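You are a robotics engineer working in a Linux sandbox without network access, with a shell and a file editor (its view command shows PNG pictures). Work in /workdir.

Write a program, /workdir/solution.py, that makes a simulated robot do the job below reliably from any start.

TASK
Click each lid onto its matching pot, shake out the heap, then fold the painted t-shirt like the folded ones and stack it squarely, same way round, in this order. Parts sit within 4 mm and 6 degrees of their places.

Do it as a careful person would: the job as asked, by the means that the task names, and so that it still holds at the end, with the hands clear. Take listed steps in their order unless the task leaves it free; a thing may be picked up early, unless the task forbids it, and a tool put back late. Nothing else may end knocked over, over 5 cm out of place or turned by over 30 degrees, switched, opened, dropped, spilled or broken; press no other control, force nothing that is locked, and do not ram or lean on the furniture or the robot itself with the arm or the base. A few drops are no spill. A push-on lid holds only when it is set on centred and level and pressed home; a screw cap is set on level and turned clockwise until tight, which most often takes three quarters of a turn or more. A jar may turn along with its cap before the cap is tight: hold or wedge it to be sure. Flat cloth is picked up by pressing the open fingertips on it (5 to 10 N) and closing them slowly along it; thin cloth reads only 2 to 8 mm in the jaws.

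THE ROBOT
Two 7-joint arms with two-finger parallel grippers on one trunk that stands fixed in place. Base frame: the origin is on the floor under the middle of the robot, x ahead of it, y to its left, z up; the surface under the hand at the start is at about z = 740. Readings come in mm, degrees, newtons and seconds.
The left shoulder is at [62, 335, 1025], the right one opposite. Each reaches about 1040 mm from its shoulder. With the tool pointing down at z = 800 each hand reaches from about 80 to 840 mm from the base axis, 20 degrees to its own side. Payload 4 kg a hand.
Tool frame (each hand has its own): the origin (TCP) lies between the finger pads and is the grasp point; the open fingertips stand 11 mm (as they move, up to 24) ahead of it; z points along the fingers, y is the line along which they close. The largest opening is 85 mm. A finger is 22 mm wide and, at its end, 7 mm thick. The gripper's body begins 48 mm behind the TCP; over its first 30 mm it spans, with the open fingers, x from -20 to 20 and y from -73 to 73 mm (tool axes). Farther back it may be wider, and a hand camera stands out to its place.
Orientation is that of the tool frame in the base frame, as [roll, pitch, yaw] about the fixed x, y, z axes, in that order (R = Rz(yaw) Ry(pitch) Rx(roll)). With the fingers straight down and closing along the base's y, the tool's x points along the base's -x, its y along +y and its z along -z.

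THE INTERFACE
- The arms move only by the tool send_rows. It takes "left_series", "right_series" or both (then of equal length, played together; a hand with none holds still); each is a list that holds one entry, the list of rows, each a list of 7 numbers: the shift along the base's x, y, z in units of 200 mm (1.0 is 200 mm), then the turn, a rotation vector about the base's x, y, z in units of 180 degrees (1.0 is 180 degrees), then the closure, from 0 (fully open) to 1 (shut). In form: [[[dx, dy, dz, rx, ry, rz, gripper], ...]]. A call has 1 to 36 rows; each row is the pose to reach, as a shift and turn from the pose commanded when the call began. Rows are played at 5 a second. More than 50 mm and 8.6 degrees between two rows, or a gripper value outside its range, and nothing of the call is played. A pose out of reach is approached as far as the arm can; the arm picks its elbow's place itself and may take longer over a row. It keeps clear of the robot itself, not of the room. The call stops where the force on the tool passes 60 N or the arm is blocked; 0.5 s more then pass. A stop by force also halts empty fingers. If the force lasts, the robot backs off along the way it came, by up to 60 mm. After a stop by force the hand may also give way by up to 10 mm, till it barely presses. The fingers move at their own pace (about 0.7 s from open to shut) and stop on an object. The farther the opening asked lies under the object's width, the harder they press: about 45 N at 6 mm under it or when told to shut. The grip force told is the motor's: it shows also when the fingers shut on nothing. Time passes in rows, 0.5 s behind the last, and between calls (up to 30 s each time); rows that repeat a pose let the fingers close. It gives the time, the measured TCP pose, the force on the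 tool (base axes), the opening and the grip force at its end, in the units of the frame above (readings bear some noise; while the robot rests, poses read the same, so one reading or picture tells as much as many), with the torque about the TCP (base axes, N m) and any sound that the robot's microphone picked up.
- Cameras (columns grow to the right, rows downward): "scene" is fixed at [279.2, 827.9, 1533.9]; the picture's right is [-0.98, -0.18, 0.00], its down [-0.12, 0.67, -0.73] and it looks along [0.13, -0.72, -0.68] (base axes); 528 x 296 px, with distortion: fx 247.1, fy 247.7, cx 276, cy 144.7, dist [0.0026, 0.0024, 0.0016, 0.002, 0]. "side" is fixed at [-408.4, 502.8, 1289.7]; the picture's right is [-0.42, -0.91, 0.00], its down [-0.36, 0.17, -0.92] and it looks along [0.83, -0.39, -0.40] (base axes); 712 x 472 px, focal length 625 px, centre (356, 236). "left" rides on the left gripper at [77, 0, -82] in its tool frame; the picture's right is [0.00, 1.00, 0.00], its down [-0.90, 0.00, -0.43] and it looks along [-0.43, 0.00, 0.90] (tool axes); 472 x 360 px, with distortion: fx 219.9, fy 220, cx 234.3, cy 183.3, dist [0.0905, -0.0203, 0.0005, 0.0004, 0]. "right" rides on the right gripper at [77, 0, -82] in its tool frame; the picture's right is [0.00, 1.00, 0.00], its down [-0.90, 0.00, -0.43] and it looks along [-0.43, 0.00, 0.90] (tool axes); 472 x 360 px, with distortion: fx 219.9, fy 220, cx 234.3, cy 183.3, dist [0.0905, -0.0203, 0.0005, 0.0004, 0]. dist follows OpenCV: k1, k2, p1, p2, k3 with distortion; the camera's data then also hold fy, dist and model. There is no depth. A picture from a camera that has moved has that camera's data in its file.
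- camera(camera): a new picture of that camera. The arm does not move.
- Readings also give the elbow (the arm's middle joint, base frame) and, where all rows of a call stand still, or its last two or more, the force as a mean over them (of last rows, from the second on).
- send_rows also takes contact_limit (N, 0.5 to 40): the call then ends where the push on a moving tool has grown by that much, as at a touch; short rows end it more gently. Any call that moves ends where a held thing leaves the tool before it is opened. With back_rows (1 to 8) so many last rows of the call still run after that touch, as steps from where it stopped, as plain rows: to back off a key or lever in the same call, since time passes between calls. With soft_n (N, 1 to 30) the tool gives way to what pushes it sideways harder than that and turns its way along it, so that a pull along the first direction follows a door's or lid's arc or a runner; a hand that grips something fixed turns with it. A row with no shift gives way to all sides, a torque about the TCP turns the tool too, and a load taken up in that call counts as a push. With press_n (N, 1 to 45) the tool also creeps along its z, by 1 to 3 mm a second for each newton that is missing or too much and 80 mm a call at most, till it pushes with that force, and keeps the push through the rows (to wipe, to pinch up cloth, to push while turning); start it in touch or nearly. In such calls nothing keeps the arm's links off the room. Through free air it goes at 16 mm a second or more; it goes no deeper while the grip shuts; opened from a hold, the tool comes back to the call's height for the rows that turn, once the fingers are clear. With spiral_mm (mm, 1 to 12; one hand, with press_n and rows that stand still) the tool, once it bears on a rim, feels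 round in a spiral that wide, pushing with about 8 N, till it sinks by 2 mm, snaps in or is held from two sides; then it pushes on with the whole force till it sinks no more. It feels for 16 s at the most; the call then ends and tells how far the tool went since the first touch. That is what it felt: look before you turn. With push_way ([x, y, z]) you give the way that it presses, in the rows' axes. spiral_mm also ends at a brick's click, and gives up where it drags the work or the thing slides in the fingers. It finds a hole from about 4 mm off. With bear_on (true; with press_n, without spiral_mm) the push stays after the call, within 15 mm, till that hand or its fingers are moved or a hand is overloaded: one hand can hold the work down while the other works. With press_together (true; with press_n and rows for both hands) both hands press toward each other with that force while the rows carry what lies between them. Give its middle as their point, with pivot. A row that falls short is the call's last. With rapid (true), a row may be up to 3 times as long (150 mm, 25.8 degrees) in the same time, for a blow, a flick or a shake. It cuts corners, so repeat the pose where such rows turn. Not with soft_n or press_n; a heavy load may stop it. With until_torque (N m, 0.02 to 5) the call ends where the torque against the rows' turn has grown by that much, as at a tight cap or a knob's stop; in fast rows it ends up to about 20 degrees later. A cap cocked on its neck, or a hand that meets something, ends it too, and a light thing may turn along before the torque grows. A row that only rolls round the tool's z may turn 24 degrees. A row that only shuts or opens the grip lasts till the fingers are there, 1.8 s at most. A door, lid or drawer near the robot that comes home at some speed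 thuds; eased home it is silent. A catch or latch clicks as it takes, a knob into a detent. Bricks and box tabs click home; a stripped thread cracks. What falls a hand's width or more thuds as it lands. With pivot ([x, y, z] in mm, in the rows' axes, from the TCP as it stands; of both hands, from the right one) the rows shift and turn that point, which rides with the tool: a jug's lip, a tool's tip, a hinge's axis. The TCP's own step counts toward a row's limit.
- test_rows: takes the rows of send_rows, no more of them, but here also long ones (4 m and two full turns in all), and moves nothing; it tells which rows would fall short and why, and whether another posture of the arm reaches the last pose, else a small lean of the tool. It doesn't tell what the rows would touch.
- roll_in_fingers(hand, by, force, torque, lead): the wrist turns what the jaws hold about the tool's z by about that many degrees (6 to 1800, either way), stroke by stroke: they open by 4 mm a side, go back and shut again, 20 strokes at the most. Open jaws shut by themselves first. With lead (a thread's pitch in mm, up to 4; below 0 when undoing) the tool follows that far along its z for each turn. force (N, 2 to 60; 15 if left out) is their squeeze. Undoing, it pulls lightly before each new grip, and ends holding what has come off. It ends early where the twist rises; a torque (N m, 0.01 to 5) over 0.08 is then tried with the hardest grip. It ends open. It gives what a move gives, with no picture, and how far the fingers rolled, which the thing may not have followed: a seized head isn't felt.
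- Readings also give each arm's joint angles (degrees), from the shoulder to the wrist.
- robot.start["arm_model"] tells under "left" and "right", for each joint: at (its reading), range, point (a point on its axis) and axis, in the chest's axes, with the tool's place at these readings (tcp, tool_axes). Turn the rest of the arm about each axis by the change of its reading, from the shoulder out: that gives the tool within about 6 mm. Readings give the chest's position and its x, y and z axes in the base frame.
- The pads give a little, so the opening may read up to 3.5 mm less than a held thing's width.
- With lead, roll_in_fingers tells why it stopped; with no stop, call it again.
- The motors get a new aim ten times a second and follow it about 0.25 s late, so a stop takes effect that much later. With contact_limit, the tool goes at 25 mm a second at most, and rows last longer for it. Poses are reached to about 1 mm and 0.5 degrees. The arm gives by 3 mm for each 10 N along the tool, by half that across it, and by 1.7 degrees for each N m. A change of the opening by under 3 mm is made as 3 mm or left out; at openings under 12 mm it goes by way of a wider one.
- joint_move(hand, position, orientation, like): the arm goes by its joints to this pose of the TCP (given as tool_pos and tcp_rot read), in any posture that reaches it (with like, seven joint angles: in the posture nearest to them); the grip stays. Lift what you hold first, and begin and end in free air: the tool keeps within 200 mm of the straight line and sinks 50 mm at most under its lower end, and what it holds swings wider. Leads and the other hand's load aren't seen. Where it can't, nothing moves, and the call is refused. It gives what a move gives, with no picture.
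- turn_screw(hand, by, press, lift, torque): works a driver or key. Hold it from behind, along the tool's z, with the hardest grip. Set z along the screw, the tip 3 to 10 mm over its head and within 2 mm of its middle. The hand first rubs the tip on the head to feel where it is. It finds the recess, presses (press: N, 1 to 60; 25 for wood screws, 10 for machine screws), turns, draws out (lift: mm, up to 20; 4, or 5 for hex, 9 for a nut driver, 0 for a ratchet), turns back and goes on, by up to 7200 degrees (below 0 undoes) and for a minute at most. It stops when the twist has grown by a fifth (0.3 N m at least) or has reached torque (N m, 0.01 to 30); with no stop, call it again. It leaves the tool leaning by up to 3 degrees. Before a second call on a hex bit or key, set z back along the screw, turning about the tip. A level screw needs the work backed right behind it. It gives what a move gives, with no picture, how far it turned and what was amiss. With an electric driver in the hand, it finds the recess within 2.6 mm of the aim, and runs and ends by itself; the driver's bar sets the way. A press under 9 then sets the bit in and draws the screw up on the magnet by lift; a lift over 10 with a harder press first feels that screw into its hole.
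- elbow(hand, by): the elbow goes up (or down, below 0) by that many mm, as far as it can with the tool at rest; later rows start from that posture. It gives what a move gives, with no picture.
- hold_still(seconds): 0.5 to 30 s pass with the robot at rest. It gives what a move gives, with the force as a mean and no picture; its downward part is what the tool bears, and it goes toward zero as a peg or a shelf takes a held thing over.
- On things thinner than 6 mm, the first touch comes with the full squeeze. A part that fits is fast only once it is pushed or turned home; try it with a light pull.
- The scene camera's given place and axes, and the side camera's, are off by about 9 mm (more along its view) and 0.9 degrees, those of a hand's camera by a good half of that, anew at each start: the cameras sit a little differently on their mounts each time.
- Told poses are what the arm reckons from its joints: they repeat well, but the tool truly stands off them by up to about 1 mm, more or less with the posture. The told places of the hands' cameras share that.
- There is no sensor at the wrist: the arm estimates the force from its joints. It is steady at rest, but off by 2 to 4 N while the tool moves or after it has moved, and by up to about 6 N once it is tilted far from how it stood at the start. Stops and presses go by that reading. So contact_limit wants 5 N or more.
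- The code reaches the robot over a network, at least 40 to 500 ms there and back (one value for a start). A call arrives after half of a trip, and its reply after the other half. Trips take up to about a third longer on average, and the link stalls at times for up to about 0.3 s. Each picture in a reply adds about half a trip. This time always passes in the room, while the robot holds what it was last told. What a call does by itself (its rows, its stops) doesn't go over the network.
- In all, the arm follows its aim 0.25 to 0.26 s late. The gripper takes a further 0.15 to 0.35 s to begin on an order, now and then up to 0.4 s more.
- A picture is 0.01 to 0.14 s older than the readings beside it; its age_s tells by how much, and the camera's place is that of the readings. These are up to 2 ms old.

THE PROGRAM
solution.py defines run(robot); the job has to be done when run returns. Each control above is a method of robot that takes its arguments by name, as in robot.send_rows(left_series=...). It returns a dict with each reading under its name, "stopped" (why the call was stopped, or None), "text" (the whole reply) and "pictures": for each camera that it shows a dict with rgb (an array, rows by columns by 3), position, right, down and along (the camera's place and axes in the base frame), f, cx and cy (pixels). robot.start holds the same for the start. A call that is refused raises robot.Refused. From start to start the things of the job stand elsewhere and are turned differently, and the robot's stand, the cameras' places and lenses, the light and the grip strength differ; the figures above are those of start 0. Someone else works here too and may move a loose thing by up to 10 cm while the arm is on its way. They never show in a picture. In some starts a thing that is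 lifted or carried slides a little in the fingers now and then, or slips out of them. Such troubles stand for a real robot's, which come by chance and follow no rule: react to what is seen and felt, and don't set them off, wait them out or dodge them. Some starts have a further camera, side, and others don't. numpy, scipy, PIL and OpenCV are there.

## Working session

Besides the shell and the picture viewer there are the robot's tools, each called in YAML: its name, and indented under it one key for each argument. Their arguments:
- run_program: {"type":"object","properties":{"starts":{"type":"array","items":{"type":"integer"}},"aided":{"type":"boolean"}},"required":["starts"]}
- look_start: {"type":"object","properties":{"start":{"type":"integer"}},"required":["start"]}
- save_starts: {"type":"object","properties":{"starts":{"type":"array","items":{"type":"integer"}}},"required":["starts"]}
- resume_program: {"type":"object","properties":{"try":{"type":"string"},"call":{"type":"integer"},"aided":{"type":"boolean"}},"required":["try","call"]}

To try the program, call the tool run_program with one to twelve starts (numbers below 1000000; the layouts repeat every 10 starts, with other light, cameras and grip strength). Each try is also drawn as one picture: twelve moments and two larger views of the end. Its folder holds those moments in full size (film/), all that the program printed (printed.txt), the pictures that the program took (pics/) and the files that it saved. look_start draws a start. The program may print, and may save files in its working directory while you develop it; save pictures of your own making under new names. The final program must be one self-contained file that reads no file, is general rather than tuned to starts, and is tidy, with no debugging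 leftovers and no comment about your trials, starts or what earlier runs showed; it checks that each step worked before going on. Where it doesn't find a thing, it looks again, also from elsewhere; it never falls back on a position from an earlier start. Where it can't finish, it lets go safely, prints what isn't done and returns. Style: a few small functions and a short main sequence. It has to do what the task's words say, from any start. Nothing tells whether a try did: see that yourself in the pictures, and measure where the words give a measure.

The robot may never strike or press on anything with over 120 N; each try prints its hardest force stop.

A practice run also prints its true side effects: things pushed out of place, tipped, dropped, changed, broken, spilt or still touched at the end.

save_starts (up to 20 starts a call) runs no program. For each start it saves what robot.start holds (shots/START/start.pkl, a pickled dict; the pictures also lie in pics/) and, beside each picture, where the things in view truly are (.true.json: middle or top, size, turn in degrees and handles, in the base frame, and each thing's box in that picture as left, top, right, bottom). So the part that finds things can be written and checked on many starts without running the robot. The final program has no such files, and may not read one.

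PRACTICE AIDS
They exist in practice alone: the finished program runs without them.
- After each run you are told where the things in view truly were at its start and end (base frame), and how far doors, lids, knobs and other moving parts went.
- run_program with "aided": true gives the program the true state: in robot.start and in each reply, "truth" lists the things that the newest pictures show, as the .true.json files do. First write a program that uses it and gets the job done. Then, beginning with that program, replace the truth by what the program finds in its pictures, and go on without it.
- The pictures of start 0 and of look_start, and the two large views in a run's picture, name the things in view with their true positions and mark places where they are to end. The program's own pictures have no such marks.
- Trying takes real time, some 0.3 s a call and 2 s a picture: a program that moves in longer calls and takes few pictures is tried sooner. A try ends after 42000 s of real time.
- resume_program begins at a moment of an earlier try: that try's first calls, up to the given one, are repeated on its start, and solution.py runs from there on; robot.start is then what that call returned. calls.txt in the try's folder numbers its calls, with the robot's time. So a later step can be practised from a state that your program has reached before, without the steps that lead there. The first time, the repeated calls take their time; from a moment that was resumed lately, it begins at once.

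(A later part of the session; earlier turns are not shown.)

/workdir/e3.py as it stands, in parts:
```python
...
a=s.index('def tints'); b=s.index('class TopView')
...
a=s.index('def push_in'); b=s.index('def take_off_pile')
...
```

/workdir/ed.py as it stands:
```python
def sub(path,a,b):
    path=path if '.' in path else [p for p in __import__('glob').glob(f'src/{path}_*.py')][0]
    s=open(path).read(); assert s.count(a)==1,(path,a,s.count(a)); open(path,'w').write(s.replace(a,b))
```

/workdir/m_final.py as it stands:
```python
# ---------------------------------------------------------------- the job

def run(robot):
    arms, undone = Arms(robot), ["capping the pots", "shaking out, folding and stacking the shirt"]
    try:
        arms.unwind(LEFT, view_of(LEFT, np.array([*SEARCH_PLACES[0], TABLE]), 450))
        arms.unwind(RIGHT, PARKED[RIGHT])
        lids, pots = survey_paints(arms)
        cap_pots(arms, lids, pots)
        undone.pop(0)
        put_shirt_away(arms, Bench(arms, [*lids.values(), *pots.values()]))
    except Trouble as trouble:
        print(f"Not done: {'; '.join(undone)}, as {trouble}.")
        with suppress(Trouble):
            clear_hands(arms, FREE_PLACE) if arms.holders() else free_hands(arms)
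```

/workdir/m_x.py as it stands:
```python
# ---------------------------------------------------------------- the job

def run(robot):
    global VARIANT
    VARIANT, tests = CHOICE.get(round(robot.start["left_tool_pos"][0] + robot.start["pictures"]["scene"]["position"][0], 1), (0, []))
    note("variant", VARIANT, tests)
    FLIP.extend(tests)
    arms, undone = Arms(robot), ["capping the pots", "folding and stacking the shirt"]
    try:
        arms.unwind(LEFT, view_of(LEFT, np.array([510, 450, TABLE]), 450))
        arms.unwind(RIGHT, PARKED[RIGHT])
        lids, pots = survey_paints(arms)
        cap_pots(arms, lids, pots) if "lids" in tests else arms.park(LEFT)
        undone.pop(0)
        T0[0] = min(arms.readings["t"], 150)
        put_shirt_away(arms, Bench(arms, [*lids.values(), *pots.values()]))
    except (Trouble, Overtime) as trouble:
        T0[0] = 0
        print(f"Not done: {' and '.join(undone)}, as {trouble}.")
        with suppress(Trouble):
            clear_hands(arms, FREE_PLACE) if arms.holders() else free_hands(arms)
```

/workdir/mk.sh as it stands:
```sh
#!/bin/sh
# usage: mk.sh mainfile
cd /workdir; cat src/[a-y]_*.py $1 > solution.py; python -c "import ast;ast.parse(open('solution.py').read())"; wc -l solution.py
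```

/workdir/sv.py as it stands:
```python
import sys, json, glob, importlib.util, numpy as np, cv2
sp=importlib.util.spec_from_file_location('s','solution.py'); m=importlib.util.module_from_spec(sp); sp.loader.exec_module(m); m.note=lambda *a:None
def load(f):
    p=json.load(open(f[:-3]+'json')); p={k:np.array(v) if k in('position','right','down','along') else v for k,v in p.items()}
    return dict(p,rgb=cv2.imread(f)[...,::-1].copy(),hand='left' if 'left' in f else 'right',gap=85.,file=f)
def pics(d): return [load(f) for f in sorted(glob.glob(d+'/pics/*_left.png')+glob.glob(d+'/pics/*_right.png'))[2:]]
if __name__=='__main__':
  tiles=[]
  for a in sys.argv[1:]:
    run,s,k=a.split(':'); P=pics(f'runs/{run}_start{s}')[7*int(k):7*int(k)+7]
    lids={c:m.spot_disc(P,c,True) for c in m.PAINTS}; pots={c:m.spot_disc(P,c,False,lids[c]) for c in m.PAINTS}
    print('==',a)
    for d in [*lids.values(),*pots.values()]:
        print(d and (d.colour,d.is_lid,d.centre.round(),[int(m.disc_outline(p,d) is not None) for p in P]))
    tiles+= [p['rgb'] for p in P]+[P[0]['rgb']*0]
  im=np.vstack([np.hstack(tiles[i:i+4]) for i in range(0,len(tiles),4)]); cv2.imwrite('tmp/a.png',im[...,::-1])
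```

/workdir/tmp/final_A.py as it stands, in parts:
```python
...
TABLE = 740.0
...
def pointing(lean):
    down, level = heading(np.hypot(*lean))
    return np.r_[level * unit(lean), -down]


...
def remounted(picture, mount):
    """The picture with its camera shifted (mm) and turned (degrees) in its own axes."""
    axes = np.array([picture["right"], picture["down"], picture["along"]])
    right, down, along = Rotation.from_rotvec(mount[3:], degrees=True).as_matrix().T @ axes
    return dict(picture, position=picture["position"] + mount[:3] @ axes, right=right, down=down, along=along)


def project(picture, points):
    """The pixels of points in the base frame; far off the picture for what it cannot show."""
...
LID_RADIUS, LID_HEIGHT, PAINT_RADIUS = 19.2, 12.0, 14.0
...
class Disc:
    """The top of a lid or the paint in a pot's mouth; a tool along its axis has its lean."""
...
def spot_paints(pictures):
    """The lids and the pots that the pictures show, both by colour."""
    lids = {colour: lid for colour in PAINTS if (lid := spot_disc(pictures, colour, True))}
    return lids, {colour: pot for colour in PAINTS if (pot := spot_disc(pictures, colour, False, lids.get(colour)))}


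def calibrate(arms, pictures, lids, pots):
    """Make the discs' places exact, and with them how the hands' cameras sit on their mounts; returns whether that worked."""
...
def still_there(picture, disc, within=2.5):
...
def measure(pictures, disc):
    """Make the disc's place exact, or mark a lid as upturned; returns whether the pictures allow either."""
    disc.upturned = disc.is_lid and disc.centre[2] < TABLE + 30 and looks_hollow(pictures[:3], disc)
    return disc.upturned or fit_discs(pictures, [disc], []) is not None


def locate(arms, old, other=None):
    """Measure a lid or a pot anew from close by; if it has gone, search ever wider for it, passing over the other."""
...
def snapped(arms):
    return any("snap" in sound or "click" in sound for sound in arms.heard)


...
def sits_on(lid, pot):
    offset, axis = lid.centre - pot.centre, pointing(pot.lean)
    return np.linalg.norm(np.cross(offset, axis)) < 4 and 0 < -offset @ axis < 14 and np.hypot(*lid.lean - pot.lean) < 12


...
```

run_program:
  starts: [200,201,202,203,204,205,206,207,208,209,217,218]

```text
start 200: the program ran to its end; ended at 607 s after 345 calls; force stops 0; side effects: none; picture: runs/029_start200/film.png
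truly, at the start (base frame, mm): fabric paint set middle [512.0, 387.0, 765.0], turned 33.0 degrees; red pot lid middle [371.0, 515.0, 752.0], turned -156.0 degrees; blue pot lid middle [571.0, 530.0, 751.0], turned 100.0 degrees; yellow pot lid middle [307.0, 474.0, 750.0], turned 94.0 degrees; painted t-shirt middle [763.0, -448.0, 772.0], its own corners (two of the hem, then the upper outer ends) [[749.0, -370.0, 741.0], [765.0, -441.0, 741.0], [670.0, -508.0, 741.0], [833.0, -385.0, 741.0]], the middle of its top edge [750.0, -534.0, 745.0], 21% lying open; paint set board middle [447.0, 464.0, 743.0], turned -90.0 degrees; folded t-shirt middle [467.0, -260.0, 771.0], turned -69.0 degrees; folded t-shirt middle [473.0, -258.0, 750.0], turned -70.0 degrees
truly, at the end (base frame, mm): fabric paint set middle [514.0, 388.0, 765.0], turned 34.0 degrees; red pot lid middle [552.0, 331.0, 784.0], turned -153.0 degrees; blue pot lid middle [514.0, 387.0, 786.0], turned 100.0 degrees; yellow pot lid middle [476.0, 443.0, 789.0], turned 93.0 degrees; painted t-shirt middle [454.0, -264.0, 796.0], its own corners (two of the hem, then the upper outer ends) [[493.0, -183.0, 789.0], [525.0, -263.0, 789.0], [490.0, -228.0, 789.0], [509.0, -286.0, 806.0]], the middle of its top edge [563.0, -232.0, 783.0], 28% lying open; paint set board middle [448.0, 464.0, 743.0], turned -90.0 degrees; folded t-shirt middle [467.0, -260.0, 771.0], turned -69.0 degrees; folded t-shirt middle [473.0, -258.0, 750.0], turned -70.0 degrees
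The red lid has clicked on.
The yellow lid has clicked on.
The blue lid has clicked on.
The shirt lies up to 6 mm beyond the pile's edges, its print 14 mm from the one below.

start 201: the program ran to its end; ended at 692 s after 385 calls; force stops 0; side effects: none; picture: runs/029_start201/film.png
truly, at the start (base frame, mm): fabric paint set middle [405.0, 348.0, 766.0], turned -75.0 degrees; red pot lid middle [428.0, 469.0, 752.0], turned -96.0 degrees; blue pot lid middle [531.0, 447.0, 752.0], turned -60.0 degrees; yellow pot lid middle [369.0, 519.0, 750.0], turned -30.0 degrees; painted t-shirt middle [785.0, -482.0, 772.0], its own corners (two of the hem, then the upper outer ends) [[815.0, -409.0, 741.0], [792.0, -478.0, 741.0], [675.0, -486.0, 741.0], [878.0, -465.0, 741.0]], the middle of its top edge [730.0, -549.0, 745.0], 20% lying open; paint set board middle [424.0, 427.0, 743.0], turned -96.0 degrees; folded t-shirt middle [449.0, -346.0, 771.0], turned -72.0 degrees; folded t-shirt middle [455.0, -341.0, 750.0], turned -73.0 degrees
truly, at the end (base frame, mm): fabric paint set middle [407.0, 348.0, 766.0], turned -75.0 degrees; red pot lid middle [341.0, 329.0, 784.0], turned -96.0 degrees; blue pot lid middle [406.0, 346.0, 787.0], turned -60.0 degrees; yellow pot lid middle [472.0, 364.0, 789.0], turned -26.0 degrees; painted t-shirt middle [438.0, -349.0, 795.0], its own corners (two of the hem, then the upper outer ends) [[493.0, -264.0, 783.0], [527.0, -372.0, 790.0], [508.0, -333.0, 807.0], [472.0, -330.0, 790.0]], the middle of its top edge [545.0, -303.0, 783.0], 29% lying open; folded t-shirt middle [449.0, -346.0, 771.0], turned -72.0 degrees; paint set board middle [425.0, 427.0, 743.0], turned -96.0 degrees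; folded t-shirt middle [455.0, -341.0, 750.0], turned -73.0 degrees
The red lid has clicked on.
The yellow lid has clicked on.
The blue lid has clicked on.
The shirt lies up to 11 mm beyond the pile's edges, its print 10 mm from the one below.

start 202: the program ran to its end; ended at 725 s after 409 calls; force stops 0; side effects: none; picture: runs/029_start202/film.png
truly, at the start (base frame, mm): fabric paint set middle [403.0, 384.0, 765.0], turned 86.0 degrees; red pot lid middle [376.0, 486.0, 752.0], turned -81.0 degrees; blue pot lid middle [527.0, 504.0, 752.0], turned -13.0 degrees; yellow pot lid middle [297.0, 556.0, 751.0], turned -143.0 degrees; painted t-shirt middle [709.0, -427.0, 772.0], its own corners (two of the hem, then the upper outer ends) [[694.0, -350.0, 741.0], [712.0, -420.0, 741.0], [617.0, -489.0, 741.0], [778.0, -363.0, 741.0]], the middle of its top edge [697.0, -514.0, 745.0], 21% lying open; paint set board middle [400.0, 472.0, 743.0], turned -92.0 degrees; folded t-shirt middle [418.0, -217.0, 771.0], turned -99.0 degrees; folded t-shirt middle [424.0, -224.0, 750.0], turned -101.0 degrees
truly, at the end (base frame, mm): fabric paint set middle [405.0, 385.0, 765.0], turned 85.0 degrees; red pot lid middle [473.0, 376.0, 786.0], turned -67.0 degrees; blue pot lid middle [405.0, 382.0, 786.0], turned -12.0 degrees; yellow pot lid middle [337.0, 388.0, 786.0], turned -143.0 degrees; painted t-shirt middle [409.0, -216.0, 795.0], its own corners (two of the hem, then the upper outer ends) [[503.0, -159.0, 783.0], [486.0, -256.0, 792.0], [441.0, -248.0, 812.0], [496.0, -229.0, 784.0]], the middle of its top edge [518.0, -243.0, 783.0], 29% lying open; paint set board middle [400.0, 472.0, 743.0], turned -92.0 degrees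; folded t-shirt middle [418.0, -217.0, 771.0], turned -99.0 degrees; folded t-shirt middle [424.0, -224.0, 750.0], turned -101.0 degrees
The red lid has clicked on.
The yellow lid has clicked on.
The blue lid has clicked on.
The shirt lies up to 14 mm beyond the pile's edges, its print 8 mm from the one below.

start 203: the program ran to its end; ended at 653 s after 339 calls; force stops 0; side effects: none; picture: runs/029_start203/film.png
truly, at the start (base frame, mm): fabric paint set middle [382.0, 341.0, 766.0], turned 108.0 degrees; red pot lid middle [438.0, 432.0, 752.0], turned -177.0 degrees; blue pot lid middle [509.0, 488.0, 752.0], turned -63.0 degrees; yellow pot lid middle [324.0, 489.0, 752.0], turned 38.0 degrees; painted t-shirt middle [796.0, -523.0, 772.0], its own corners (two of the hem, then the upper outer ends) [[796.0, -444.0, 741.0], [800.0, -517.0, 741.0], [695.0, -567.0, 741.0], [876.0, -473.0, 741.0]], the middle of its top edge [769.0, -606.0, 745.0], 21% lying open; paint set board middle [430.0, 428.0, 743.0], turned -83.0 degrees; folded t-shirt middle [464.0, -335.0, 771.0], turned -96.0 degrees; folded t-shirt middle [471.0, -340.0, 750.0], turned -97.0 degrees
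truly, at the end (base frame, mm): fabric paint set middle [383.0, 340.0, 766.0], turned 108.0 degrees; red pot lid middle [448.0, 359.0, 789.0], turned -177.0 degrees; blue pot lid middle [383.0, 338.0, 787.0], turned -63.0 degrees; yellow pot lid middle [319.0, 318.0, 785.0], turned 38.0 degrees; painted t-shirt middle [446.0, -334.0, 795.0], its own corners (two of the hem, then the upper outer ends) [[538.0, -313.0, 798.0], [542.0, -383.0, 788.0], [478.0, -364.0, 798.0], [473.0, -357.0, 797.0]], the middle of its top edge [550.0, -337.0, 783.0], 26% lying open; folded t-shirt middle [464.0, -335.0, 771.0], turned -96.0 degrees; paint set board middle [430.0, 428.0, 743.0], turned -83.0 degrees; folded t-shirt middle [471.0, -340.0, 750.0], turned -97.0 degrees
The red lid has clicked on.
The yellow lid has clicked on.
The blue lid has clicked on.
The shirt lies up to 9 mm beyond the pile's edges, its print 9 mm from the one below.

start 204: the program ran to its end; ended at 760 s after 347 calls; force stops 0; side effects: none; picture: runs/029_start204/film.png
truly, at the start (base frame, mm): fabric paint set middle [431.0, 342.0, 766.0], turned 69.0 degrees; red pot lid middle [414.0, 469.0, 752.0], turned -22.0 degrees; blue pot lid middle [555.0, 448.0, 751.0], turned -12.0 degrees; yellow pot lid middle [310.0, 443.0, 752.0], turned -111.0 degrees; painted t-shirt middle [789.0, -467.0, 772.0], its own corners (two of the hem, then the upper outer ends) [[784.0, -387.0, 741.0], [792.0, -460.0, 741.0], [690.0, -516.0, 741.0], [865.0, -412.0, 741.0]], the middle of its top edge [766.0, -551.0, 745.0], 21% lying open; paint set board middle [420.0, 408.0, 743.0], turned -88.0 degrees
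truly, at the end (base frame, mm): fabric paint set middle [432.0, 341.0, 766.0], turned 69.0 degrees; red pot lid middle [496.0, 315.0, 785.0], turned -22.0 degrees; blue pot lid middle [433.0, 340.0, 787.0], turned -13.0 degrees; yellow pot lid middle [369.0, 364.0, 789.0], turned -110.0 degrees; painted t-shirt middle [415.0, -373.0, 795.0], its own corners (two of the hem, then the upper outer ends) [[512.0, -338.0, 783.0], [473.0, -417.0, 789.0], [486.0, -363.0, 785.0], [456.0, -418.0, 801.0]], the middle of its top edge [530.0, -387.0, 783.0], 29% lying open; folded t-shirt middle [421.0, -374.0, 771.0], turned -100.0 degrees; paint set board middle [420.0, 408.0, 743.0], turned -88.0 degrees; folded t-shirt middle [427.0, -380.0, 750.0], turned -102.0 degrees
The red lid has clicked on.
The yellow lid has clicked on.
The blue lid has clicked on.
The shirt lies up to 8 mm beyond the pile's edges, its print 10 mm from the one below.

start 205: the program ran to its end; ended at 613 s after 340 calls; force stops 0; side effects: none; picture: runs/029_start205/film.png
truly, at the start (base frame, mm): fabric paint set middle [576.0, 406.0, 765.0], turned 3.0 degrees; red pot lid middle [421.0, 425.0, 752.0], turned -23.0 degrees; blue pot lid middle [403.0, 356.0, 752.0], turned -156.0 degrees; yellow pot lid middle [329.0, 413.0, 752.0], turned -136.0 degrees; painted t-shirt middle [742.0, -481.0, 772.0], its own corners (two of the hem, then the upper outer ends) [[706.0, -410.0, 741.0], [742.0, -473.0, 741.0], [671.0, -566.0, 741.0], [791.0, -400.0, 741.0]], the middle of its top edge [754.0, -567.0, 745.0], 21% lying open; paint set board middle [436.0, 419.0, 743.0], turned -89.0 degrees; folded t-shirt middle [476.0, -361.0, 771.0], turned -96.0 degrees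; folded t-shirt middle [482.0, -365.0, 750.0], turned -97.0 degrees
truly, at the end (base frame, mm): fabric paint set middle [577.0, 406.0, 765.0], turned 3.0 degrees; red pot lid middle [583.0, 338.0, 785.0], turned -25.0 degrees; blue pot lid middle [579.0, 406.0, 786.0], turned -156.0 degrees; yellow pot lid middle [576.0, 473.0, 787.0], turned -132.0 degrees; painted t-shirt middle [468.0, -359.0, 797.0], its own corners (two of the hem, then the upper outer ends) [[530.0, -337.0, 799.0], [549.0, -430.0, 788.0], [508.0, -375.0, 800.0], [497.0, -366.0, 794.0]], the middle of its top edge [577.0, -367.0, 784.0], 28% lying open; folded t-shirt middle [476.0, -361.0, 771.0], turned -96.0 degrees; paint set board middle [436.0, 419.0, 743.0], turned -89.0 degrees; folded t-shirt middle [482.0, -365.0, 750.0], turned -97.0 degrees
The red lid has clicked on.
The yellow lid has clicked on.
The blue lid has clicked on.
The shirt lies up to 6 mm beyond the pile's edges, its print 5 mm from the one below.

start 206: the program ran to its end; ended at 633 s after 345 calls; force stops 0; side effects: none; picture: runs/029_start206/film.png
truly, at the start (base frame, mm): fabric paint set middle [419.0, 365.0, 767.0], turned -78.0 degrees; red pot lid middle [315.0, 443.0, 752.0], turned -77.0 degrees; blue pot lid middle [563.0, 496.0, 752.0], turned 39.0 degrees; yellow pot lid middle [374.0, 503.0, 750.0], turned 90.0 degrees; painted t-shirt middle [740.0, -455.0, 772.0], its own corners (two of the hem, then the upper outer ends) [[766.0, -380.0, 741.0], [746.0, -450.0, 741.0], [630.0, -463.0, 741.0], [832.0, -434.0, 741.0]], the middle of its top edge [686.0, -524.0, 745.0], 21% lying open; paint set board middle [446.0, 430.0, 743.0], turned -79.0 degrees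; folded t-shirt middle [466.0, -316.0, 771.0], turned -98.0 degrees; gift tray middle [665.0, 795.0, 772.0], turned -90.0 degrees; folded t-shirt middle [473.0, -323.0, 750.0], turned -99.0 degrees
truly, at the end (base frame, mm): fabric paint set middle [421.0, 365.0, 767.0], turned -77.0 degrees; red pot lid middle [355.0, 350.0, 788.0], turned -77.0 degrees; blue pot lid middle [421.0, 365.0, 788.0], turned 39.0 degrees; yellow pot lid middle [488.0, 380.0, 788.0], turned 92.0 degrees; painted t-shirt middle [461.0, -315.0, 797.0], its own corners (two of the hem, then the upper outer ends) [[532.0, -280.0, 802.0], [544.0, -376.0, 787.0], [526.0, -300.0, 797.0], [500.0, -355.0, 798.0]], the middle of its top edge [571.0, -319.0, 783.0], 27% lying open; folded t-shirt middle [466.0, -316.0, 771.0], turned -98.0 degrees; paint set board middle [447.0, 430.0, 743.0], turned -79.0 degrees; folded t-shirt middle [473.0, -323.0, 750.0], turned -99.0 degrees
The red lid has clicked on.
The yellow lid has clicked on.
The blue lid has clicked on.
The shirt lies up to 7 mm beyond the pile's edges, its print 14 mm from the one below.

start 207: the program ran to its end; ended at 622 s after 348 calls; force stops 0; side effects: none; picture: runs/029_start207/film.png
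truly, at the start (base frame, mm): fabric paint set middle [370.0, 303.0, 767.0], turned -80.0 degrees; red pot lid middle [394.0, 451.0, 752.0], turned -75.0 degrees; blue pot lid middle [486.0, 403.0, 752.0], turned 7.0 degrees; yellow pot lid middle [325.0, 451.0, 752.0], turned 46.0 degrees; painted t-shirt middle [704.0, -542.0, 772.0], its own corners (two of the hem, then the upper outer ends) [[674.0, -468.0, 741.0], [705.0, -534.0, 741.0], [627.0, -621.0, 741.0], [759.0, -465.0, 741.0]], the middle of its top edge [710.0, -628.0, 745.0], 20% lying open; paint set board middle [385.0, 374.0, 743.0], turned -95.0 degrees; folded t-shirt middle [382.0, -369.0, 771.0], turned -62.0 degrees; folded t-shirt middle [387.0, -370.0, 750.0], turned -63.0 degrees
truly, at the end (base frame, mm): fabric paint set middle [372.0, 304.0, 767.0], turned -80.0 degrees; red pot lid middle [305.0, 292.0, 788.0], turned -75.0 degrees; blue pot lid middle [372.0, 304.0, 788.0], turned 7.0 degrees; yellow pot lid middle [439.0, 315.0, 788.0], turned 46.0 degrees; painted t-shirt middle [378.0, -371.0, 796.0], its own corners (two of the hem, then the upper outer ends) [[411.0, -302.0, 799.0], [464.0, -368.0, 794.0], [406.0, -327.0, 790.0], [452.0, -363.0, 804.0]], the middle of its top edge [487.0, -329.0, 783.0], 29% lying open; folded t-shirt middle [382.0, -370.0, 771.0], turned -62.0 degrees; folded t-shirt middle [387.0, -370.0, 750.0], turned -63.0 degrees; paint set board middle [386.0, 374.0, 743.0], turned -95.0 degrees
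The red lid has clicked on.
The yellow lid has clicked on.
The blue lid has clicked on.
The shirt lies up to 13 mm beyond the pile's edges, its print 14 mm from the one below.

start 208: the program ran to its end; ended at 693 s after 334 calls; force stops 0; side effects: none; picture: runs/029_start208/film.png
truly, at the start (base frame, mm): fabric paint set middle [612.0, 497.0, 766.0], turned -106.0 degrees; red pot lid middle [495.0, 651.0, 752.0], turned 8.0 degrees; blue pot lid middle [421.0, 517.0, 752.0], turned -52.0 degrees; yellow pot lid middle [392.0, 604.0, 751.0], turned 60.0 degrees; painted t-shirt middle [781.0, -291.0, 772.0], its own corners (two of the hem, then the upper outer ends) [[790.0, -212.0, 741.0], [785.0, -285.0, 741.0], [675.0, -322.0, 741.0], [866.0, -250.0, 741.0]], the middle of its top edge [744.0, -369.0, 745.0], 20% lying open; paint set board middle [526.0, 573.0, 743.0], turned -90.0 degrees; folded t-shirt middle [495.0, -204.0, 771.0], turned -84.0 degrees; folded t-shirt middle [504.0, -199.0, 750.0], turned -85.0 degrees
truly, at the end (base frame, mm): fabric paint set middle [615.0, 496.0, 766.0], turned -106.0 degrees; red pot lid middle [550.0, 513.0, 789.0], turned 10.0 degrees; blue pot lid middle [615.0, 495.0, 787.0], turned -52.0 degrees; yellow pot lid middle [680.0, 476.0, 784.0], turned 57.0 degrees; painted t-shirt middle [480.0, -204.0, 794.0], its own corners (two of the hem, then the upper outer ends) [[582.0, -143.0, 787.0], [566.0, -240.0, 796.0], [517.0, -194.0, 801.0], [516.0, -229.0, 796.0]], the middle of its top edge [587.0, -184.0, 784.0], 26% lying open; paint set board middle [527.0, 573.0, 743.0], turned -90.0 degrees; folded t-shirt middle [495.0, -204.0, 771.0], turned -84.0 degrees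; folded t-shirt middle [504.0, -199.0, 750.0], turned -85.0 degrees
The red lid has clicked on.
The yellow lid has clicked on.
The blue lid has clicked on.
The shirt lies up to 7 mm beyond the pile's edges, its print 5 mm from the one below.

start 209: the program ran to its end; ended at 663 s after 318 calls; force stops 0; side effects: none; picture: runs/029_start209/film.png
truly, at the start (base frame, mm): fabric paint set middle [409.0, 353.0, 767.0], turned -93.0 degrees; red pot lid middle [448.0, 430.0, 752.0], turned -9.0 degrees; blue pot lid middle [534.0, 406.0, 752.0], turned 179.0 degrees; yellow pot lid middle [279.0, 454.0, 751.0], turned 107.0 degrees; painted t-shirt middle [688.0, -504.0, 772.0], its own corners (two of the hem, then the upper outer ends) [[655.0, -432.0, 741.0], [689.0, -497.0, 741.0], [614.0, -586.0, 741.0], [740.0, -426.0, 741.0]], the middle of its top edge [697.0, -591.0, 745.0], 21% lying open; paint set board middle [411.0, 388.0, 743.0], turned -93.0 degrees; folded t-shirt middle [390.0, -312.0, 771.0], turned -97.0 degrees; folded t-shirt middle [396.0, -318.0, 750.0], turned -98.0 degrees
truly, at the end (base frame, mm): fabric paint set middle [410.0, 352.0, 767.0], turned -92.0 degrees; red pot lid middle [342.0, 355.0, 788.0], turned -9.0 degrees; blue pot lid middle [410.0, 352.0, 788.0], turned 180.0 degrees; yellow pot lid middle [478.0, 350.0, 788.0], turned 107.0 degrees; painted t-shirt middle [379.0, -311.0, 793.0], its own corners (two of the hem, then the upper outer ends) [[480.0, -258.0, 786.0], [447.0, -355.0, 794.0], [449.0, -291.0, 787.0], [422.0, -361.0, 798.0]], the middle of its top edge [495.0, -317.0, 783.0], 28% lying open; folded t-shirt middle [390.0, -312.0, 771.0], turned -97.0 degrees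; folded t-shirt middle [396.0, -318.0, 750.0], turned -98.0 degrees; paint set board middle [412.0, 388.0, 743.0], turned -92.0 degrees
The red lid has clicked on.
The yellow lid has clicked on.
The blue lid has clicked on.
The shirt lies up to 9 mm beyond the pile's edges, its print 4 mm from the one below.

start 217: the program ran to its end; ended at 412 s after 220 calls; force stops 0; side effects: none; picture: runs/029_start217/film.png
truly, at the start (base frame, mm): fabric paint set middle [370.0, 303.0, 767.0], turned -80.0 degrees; red pot lid middle [394.0, 451.0, 752.0], turned -75.0 degrees; blue pot lid middle [486.0, 403.0, 752.0], turned 7.0 degrees; yellow pot lid middle [325.0, 451.0, 752.0], turned 46.0 degrees; painted t-shirt middle [704.0, -542.0, 772.0], its own corners (two of the hem, then the upper outer ends) [[674.0, -468.0, 741.0], [705.0, -534.0, 741.0], [627.0, -621.0, 741.0], [759.0, -465.0, 741.0]], the middle of its top edge [710.0, -628.0, 745.0], 20% lying open; paint set board middle [385.0, 374.0, 743.0], turned -95.0 degrees; folded t-shirt middle [382.0, -369.0, 771.0], turned -62.0 degrees; folded t-shirt middle [387.0, -370.0, 750.0], turned -63.0 degrees
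truly, at the end (base frame, mm): fabric paint set middle [370.0, 300.0, 768.0], turned -80.0 degrees; red pot lid middle [303.0, 285.0, 787.0], turned -73.0 degrees; blue pot lid middle [486.0, 403.0, 752.0], turned 7.0 degrees; yellow pot lid middle [325.0, 451.0, 752.0], turned 46.0 degrees; painted t-shirt middle [704.0, -542.0, 772.0], its own corners (two of the hem, then the upper outer ends) [[674.0, -468.0, 741.0], [705.0, -534.0, 741.0], [627.0, -621.0, 741.0], [759.0, -465.0, 741.0]], the middle of its top edge [710.0, -628.0, 745.0], 20% lying open; folded t-shirt middle [382.0, -369.0, 771.0], turned -62.0 degrees; folded t-shirt middle [387.0, -370.0, 750.0], turned -63.0 degrees; paint set board middle [385.0, 374.0, 743.0], turned -95.0 degrees
Not done: capping the pots; shaking out, folding and stacking the shirt, as the red lid is not to be found.

start 218: the program ran to its end; ended at 755 s after 391 calls; force stops 0; side effects: none; picture: runs/029_start218/film.png
truly, at the start (base frame, mm): fabric paint set middle [612.0, 497.0, 766.0], turned -106.0 degrees; red pot lid middle [494.0, 651.0, 752.0], turned 8.0 degrees; blue pot lid middle [421.0, 517.0, 752.0], turned -52.0 degrees; yellow pot lid middle [391.0, 604.0, 751.0], turned 60.0 degrees; painted t-shirt middle [781.0, -290.0, 772.0], its own corners (two of the hem, then the upper outer ends) [[790.0, -211.0, 741.0], [786.0, -284.0, 741.0], [675.0, -322.0, 741.0], [866.0, -250.0, 741.0]], the middle of its top edge [744.0, -369.0, 745.0], 20% lying open; paint set board middle [526.0, 573.0, 743.0], turned -90.0 degrees; folded t-shirt middle [495.0, -204.0, 771.0], turned -84.0 degrees; folded t-shirt middle [504.0, -198.0, 750.0], turned -85.0 degrees
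truly, at the end (base frame, mm): fabric paint set middle [617.0, 496.0, 766.0], turned -105.0 degrees; red pot lid middle [551.0, 512.0, 789.0], turned 11.0 degrees; blue pot lid middle [617.0, 495.0, 787.0], turned -52.0 degrees; yellow pot lid middle [683.0, 477.0, 784.0], turned 58.0 degrees; painted t-shirt middle [492.0, -206.0, 796.0], its own corners (two of the hem, then the upper outer ends) [[573.0, -133.0, 786.0], [570.0, -237.0, 791.0], [544.0, -230.0, 809.0], [560.0, -223.0, 792.0]], the middle of its top edge [605.0, -186.0, 783.0], 29% lying open; paint set board middle [527.0, 573.0, 743.0], turned -90.0 degrees; folded t-shirt middle [495.0, -204.0, 771.0], turned -84.0 degrees; folded t-shirt middle [504.0, -198.0, 750.0], turned -85.0 degrees
The red lid has clicked on.
The yellow lid has clicked on.
The blue lid has clicked on.
Trying again, as a hand did not get where it was sent: stopped in row 5 (right hand): the held thing left the tool; the commanded pose is now the measured one.
The shirt lies up to 11 mm beyond the pile's edges, its print 13 mm from the one below.
```

```bash
cd /workdir && sed -n '40,110p' runs/029_start217/calls.txt | awk '{printf "%s:%s:%s ", $1,$2,$4}'; echo; python - <<'EOF'
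from sv import *
P=pics('runs/029_start217'); T=[]
for p in P[8:36]:
    u=m.project(p,np.array([303,288,793.])); s=int(np.clip(26000/np.linalg.norm(p['position']-[303,288,793]),60,220))
    t=cv2.resize(cv2.getRectSubPix(p['rgb'],(s,s),tuple(map(float,np.clip(u,0,471)))),(240,240),interpolation=cv2.INTER_CUBIC); cv2.putText(t,p['file'].split('/')[-1],(3,15),0,.5,(0,255,0)); T.append(t)
T+=[T[0]*0]*(-len(T)%7)
cv2.imwrite('tmp/a.png',np.vstack([np.hstack(T[i:i+7]) for i in range(0,len(T),7)])[...,::-1])
EOF
```

```text
40:84.4:camera 41:87.1:send_rows 42:88.4:hold_still 43:88.8:camera 44:92.0:elbow 45:96.0:send_rows 46:97.4:hold_still 47:97.8:camera 48:101.3:elbow 49:103.6:send_rows 50:105.0:hold_still 51:105.4:camera 52:107.7:elbow 53:110.0:send_rows 54:111.4:hold_still 55:111.8:camera 56:115.0:elbow 57:117.6:send_rows 58:119.0:hold_still 59:119.4:camera 60:122.4:send_rows 61:123.7:send_rows 62:127.2:send_rows 63:128.6:hold_still 64:128.9:camera 65:131.2:send_rows 66:133.5:send_rows 67:135.8:send_rows 68:138.8:send_rows 69:140.2:hold_still 70:140.5:camera 71:143.5:elbow 72:146.2:send_rows 73:147.6:hold_still 74:148.0:camera 75:150.6:send_rows 76:152.0:hold_still 77:152.4:camera 78:155.3:elbow 79:159.3:send_rows 80:160.7:hold_still 81:161.1:camera 82:164.2:elbow 83:166.9:send_rows 84:168.3:hold_still 85:168.7:camera 86:171.3:send_rows 87:172.7:hold_still 88:173.1:camera 89:176.5:elbow 90:181.2:send_rows 91:182.5:hold_still 92:182.9:camera 93:186.0:elbow 94:189.2:send_rows 95:190.6:hold_still 96:191.0:camera 97:194.1:send_rows 98:195.5:hold_still 99:195.9:camera 100:198.9:elbow 101:202.5:send_rows 102:203.8:hold_still 103:204.2:camera 104:206.2:send_rows 105:207.6:hold_still 106:208.0:camera 107:210.4:send_rows 108:211.8:hold_still 109:212.2:camera 110:214.3:send_rows 
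```

View /workdir/tmp/a.png

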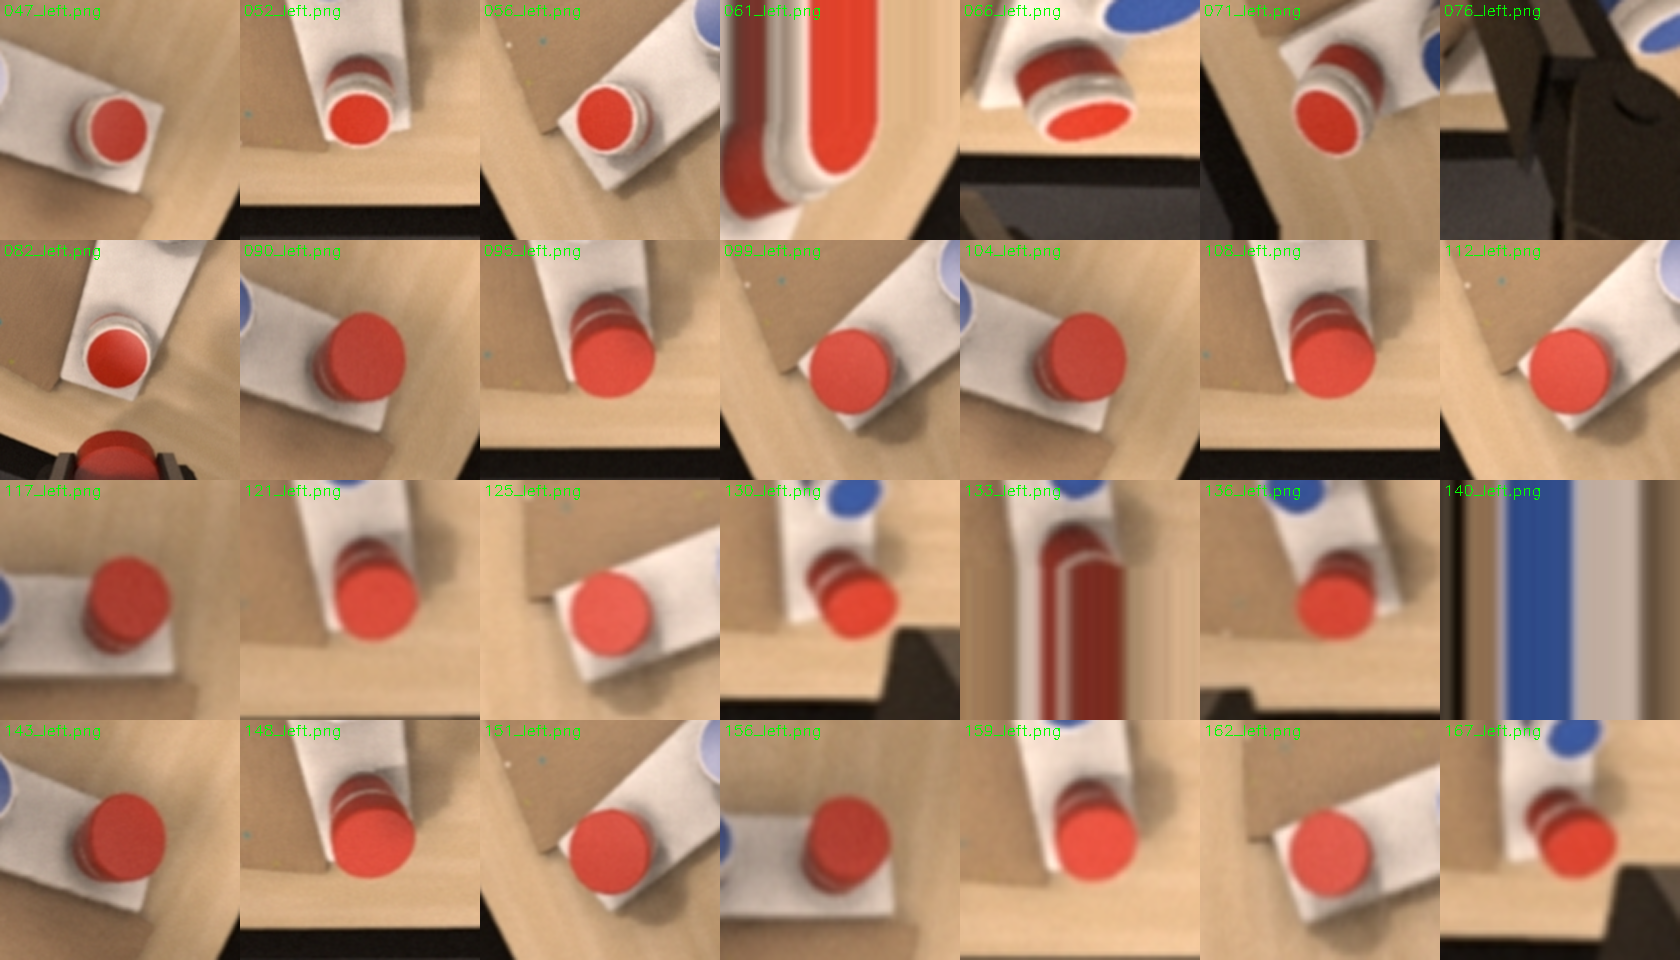

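```bash
cd /workdir && python - <<'EOF'
from ed import sub
sub('d','''(LID_RADIUS, np.arange(6, 16, 3)) if is_lid else (PAINT_RADIUS, np.arange(38, 62, 3))''','''(LID_RADIUS, np.r_[6:16:3, 42:52:3]) if is_lid else (PAINT_RADIUS, np.r_[38:62:3])''')
sub('d','''    def rim(self, centre''','''    def is_low(self):
        """Whether it lies too low to be a part of the paint set."""
        return self.centre[2] < TABLE + 34

    def rim(self, centre''')
sub('d','''        lies_flat = disc.is_lid and centre[2] < TABLE + 30 and np.hypot(*leans[group]) < 6
        disc.centre, disc.lean = centre, leans[group] * (not lies_flat)
''','''        disc.centre = centre
        disc.lean = np.zeros(2) if disc.is_low() and np.hypot(*leans[group]) < 6 else leans[group]
''')
sub('e','''disc.is_lid and disc.centre[2] < TABLE + 30 and looks_hollow''','''disc.is_lid and disc.is_low() and looks_hollow''')
sub('e','''    place = old.centre
    for attempt in range(5):''','''    place, within, other = (old.centre, 4, other) if old.is_low() else (old.centre, 11, None)
    for attempt in range(5):''')
sub('e','still_there(picture, old, 4.0)','still_there(picture, old, within)')
sub('e','''def sits_on(lid, pot):
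    offset, axis = lid.centre - pot.centre, pointing(pot.lean)
''','''def sits_on(lid, pot):
    """Whether the lid is level, and either centred on the pot or so far down on it that the pot must have shifted along."""
    offset = lid.centre - pot.centre
    centred = np.linalg.norm(np.cross(offset, pointing(pot.lean))) < 4
''')
sub('e','''    return np.linalg.norm(np.cross(offset, axis)) < 4 and 0 < -offset @ axis < 14 and np.hypot(*lid.lean - pot.lean) < 12''','''    return -5 < offset[2] < (14 if centred else 9) and np.hypot(*lid.lean - pot.lean) < 14''')
sub('e','''        if sits_on(lid, pot) and snapped(arms):''','''        if snapped(arms) and not lid.is_low():''')
EOF
./mk.sh m_x.py; cat > tmp/l217.py <<'EOF'
import sys; sys.path[:0]=['/workdir']
from sv import *
import types
P=pics('runs/029_start217'); l,p=m.spot_paints(P[1:8]); A=types.SimpleNamespace(mounts={h:np.zeros(6) for h in m.HANDS}); print(m.calibrate(A,P[1:8],[*l.values()],[*p.values()]))
for d in p.values(): print(d.colour,d.centre.round(1),d.lean.round(1))
Q=[m.remounted(x,A.mounts[x['hand']]) for x in P]; names=[x['file'][-12:-9] for x in P]; m.note=print
pot=p['red']
for sh in ([0,0,0],[0,3,0],[15,15,0],[-10,30,0]):
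    it=iter(Q[names.index('090'):]); A.look=lambda *a:next(it)
    old=m.Disc('red',True,pot.centre-6*m.pointing(pot.lean)+sh,pot.lean)
    try: d=m.locate(A,old,pot); print(m.sits_on(d,pot))
    except Exception as e: print('fail',repr(e))
i=names.index('104')
for c in('yellow','blue'):
    d=m.Disc(c,False,p[c].centre); print([m.still_there(x,d,11) for x in Q[i:i+6]],m.measure(Q[i:i+6],d),d.centre.round(1),d.lean.round(1))
EOF
python tmp/l217.py; grep -h "^sits" runs/0*/log.txt | python -c "
import sys,re,numpy as np
A=np.array([[float(x) for x in re.findall(r'-?\d+\.\d*',l)][:5] for l in sys.stdin]); print(len(A),np.percentile(A[:,2],[0,1,5,50,95,99,100]),np.sort(np.hypot(A[:,0],A[:,1]))[-15:].round(1)); print(A[A[:,2]>7.5])"
```

```text
1534 solution.py
True
red [303.3 290.4 790.6] [-0.2  0.3]
yellow [437.5 313.6 790.3] [-0.2  0.3]
blue [370.4 301.9 790.4] [-0.2  0.3]
stayed red True 0 False [301.5 283.9 791.9] [-1.9 -6.4 -4.7] [3.8 6.7]
sits [-1.8 -6.4  1.3] [3.9 6.4]
True
stayed red True 0 False [301.5 283.9 791.9] [-1.9 -9.4 -4.7] [4.  6.7]
sits [-1.9 -6.5  1.3] [4.2 6.4]
True
found red True 0 False [301.5 284.  792. ] [-16.9 -21.4  -4.5] [4.1 6.8]
sits [-1.8 -6.4  1.5] [4.3 6.5]
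True
found red True 0 False [301.5 284.  792. ] [  8.1 -36.4  -4.5] [4.1 6.8]
sits [-1.8 -6.4  1.5] [4.3 6.5]
True
[np.True_, np.False_, np.True_, np.True_, np.True_, np.True_] True [437.2 308.7 791.6] [4.5 7.5]
[np.True_, np.True_, np.True_, np.True_, np.True_, np.True_] True [369.7 296.8 789.2] [-0.1  9.3]
364 [-39.3   -38.911 -37.      5.15    7.2     8.174   9.1  ] [332.8 375.6 375.6 377.1 377.1 403.6 403.6 404.2 404.2 439.9 439.9 442.3
 442.3 444.6 444.6]
[[ 2.  -0.2  7.9 -0.6  2.5]
 [ 1.8  0.3  9.1 -1.3  0.8]
 [ 1.3 -0.5  8.  -2.2  1.6]
 [ 0.7  0.9  7.9  2.3  1.4]
 [ 1.7  0.6  8.3  0.6  2.3]
 [ 1.8 -0.3  8.4 -1.4  3.9]
 [ 1.1  0.   7.6 -1.2 -5.7]
 [ 1.7  1.   9.1 -0.4  2.2]
 [ 1.6  0.7  7.9 -0.8  3.9]
 [ 1.5  0.6  7.9  0.7  2.4]
 [ 1.1  0.   7.7  2.2  0.7]
 [ 0.5 -0.8  8.1 -0.   0.4]
 [ 0.8 -0.6  7.8 -0.4  2.4]]
```

```bash
cd /workdir && ls && ls src && wc -l src/*.py && ls runs 2>/dev/null | tail -5
```

```text
base.py
cal.pkl
chain.py
choose.py
cmpt.py
dbg.py
dry.py
dry_cloth.py
dry_fold.py
dry_lids.py
dry_push.py
e1.py
e2.py
e3.py
ed.py
fake.py
fs.py
hs.py
hs2.py
hs3.py
kin.py
lt.py
m_all.py
m_final.py
m_lids.py
m_spread.py
m_t.py
m_x.py
mk.sh
mkfinal.py
ot.py
pics
pp.py
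pst.py
pst2.py
runs
sat.py
shots
show.py
sn.py
solution.py
src
start0
sv.py
sv2.py
sv3.py
t1.py
t10.py
t11.py
t2.py
t3.py
t4.py
t5.py
t6.py
t7.py
t8.py
t9.py
tc.py
tg.py
tmp
tools.py
ts.py
v.py
v2.py
v3.py
vf.py
vh.py
vi.py
vs.py
a_head.py
b_arms.py
c_pics.py
d_discs.py
e_lids.py
f_cloth_view.py
g_cloth_moves.py
h_spread.py
i_fold.py
y_choice.py
y_debug.py
  123 src/a_head.py
  129 src/b_arms.py
   82 src/c_pics.py
  138 src/d_discs.py
  259 src/e_lids.py
  131 src/f_cloth_view.py
  121 src/g_cloth_moves.py
  299 src/h_spread.py
  139 src/i_fold.py
    3 src/y_choice.py
   89 src/y_debug.py
 1513 total
029_start207
029_start208
029_start209
029_start217
029_start218
```

```bash
cd /workdir && cat mkfinal.py mk.sh && cat dry_lids.py | head -80
```

```text
import glob,re
s='\n\n\n'.join(open(f).read().strip('\n') for f in sorted(glob.glob('src/[a-x]_*.py'))+['m_final.py'])+'\n'
s=re.sub(r'(?m)^ +(note|keep|snap|slip_once|fail_once)\(.*\n','',s)
for a,b in ((' or flip_once(lid)',''),(' and not once("redo")',''),(' and not once("unflat")',''),('(-0.3 if once("left tip") else 0.3)','0.3'),(', name="pile"',''),(', "final")',')')):
    assert s.count(a)==1,a; s=s.replace(a,b)
assert not re.search(r'\b(note|keep|snap|once|VARIANT)\(|VARIANT|_once',s)
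open('solution.py','w').write(s); print(len(s.splitlines()),'lines; longest',sorted(map(len,s.splitlines()))[-12:])
import ast
t=ast.parse(s); names=[n.id for n in ast.walk(t) if isinstance(n,ast.Name)]+[n.attr for n in ast.walk(t) if isinstance(n,ast.Attribute)]
print('unused',[n.name for n in ast.walk(t) if isinstance(n,(ast.FunctionDef,ast.ClassDef)) and n.name not in names and n.name not in('run','__init__')],[n for n in set(names) if n.isupper() and names.count(n)==1 and 'cv2.'+n not in s])
for f in ast.walk(t):
    if isinstance(f,ast.FunctionDef):
        ld={n.id for n in ast.walk(f) if isinstance(n,ast.Name) and isinstance(n.ctx,ast.Load)}; st={n.id for n in ast.walk(f) if isinstance(n,ast.Name) and isinstance(n.ctx,ast.Store)}|{a.arg for a in f.args.args}
        if st-ld-{'_','self'}: print('unused in',f.name,st-ld-{'_','self'})
#!/bin/sh
# usage: mk.sh mainfile
cd /workdir; cat src/[a-y]_*.py $1 > solution.py; python -c "import ast;ast.parse(open('solution.py').read())"; wc -l solution.py
import sys, importlib.util, pickle, numpy as np, itertools
from fake import Fake
sp=importlib.util.spec_from_file_location('s','solution.py'); m=importlib.util.module_from_spec(sp); sp.loader.exec_module(m)
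spot,fit=m.spot_disc,m.fit_discs
for n in sys.argv[1:]:
    D=pickle.load(open(f'runs/007_start{n}/survey.pkl','rb')); pics=[dict(d[1],hand=d[0],gap=85) for d in D]
    lids={c:spot(pics,c,True) for c in m.PAINTS}; pots={c:spot(pics,c,False,lids[c]) for c in m.PAINTS}; fit(pics,[*lids.values()],[*pots.values()],True)
    print('== start',n,[d.centre.round().tolist() for d in (*lids.values(),*pots.values())])
    m.spot_disc=lambda p,c,l,o=None:(lids if l else pots)[c]
    m.fit_discs=lambda *a,**k:{h:np.zeros(6) for h in m.HANDS}; m.looks_hollow=lambda *a:False
    m.still_there=lambda *a:True; m.sits_on=lambda l,p:l.centre[2]>770; cyc=itertools.cycle([0,0,0,0,1,1,1,1]); m.snapped=lambda a:next(cyc)
    m.note=lambda *a: print(f.n,*a) if a[0] in ('TROUBLE',) or a[:2]==('grasp','right') else None; m.snap=lambda a:None
    m.FLIP[:]=[list(m.PAINTS)[int(n)%3]]
    f=Fake(int(n)); m.Arms.gap=lambda s,h:37.5 if hasattr(s,'mounts') else 85
    arms=m.Arms(f); arms.unwind(m.LEFT,m.PARKED[m.LEFT]); arms.unwind(m.RIGHT,m.PARKED[m.RIGHT]); m.cap_pots(arms,dict(lids),pots); print('t',f.r['t'])
```

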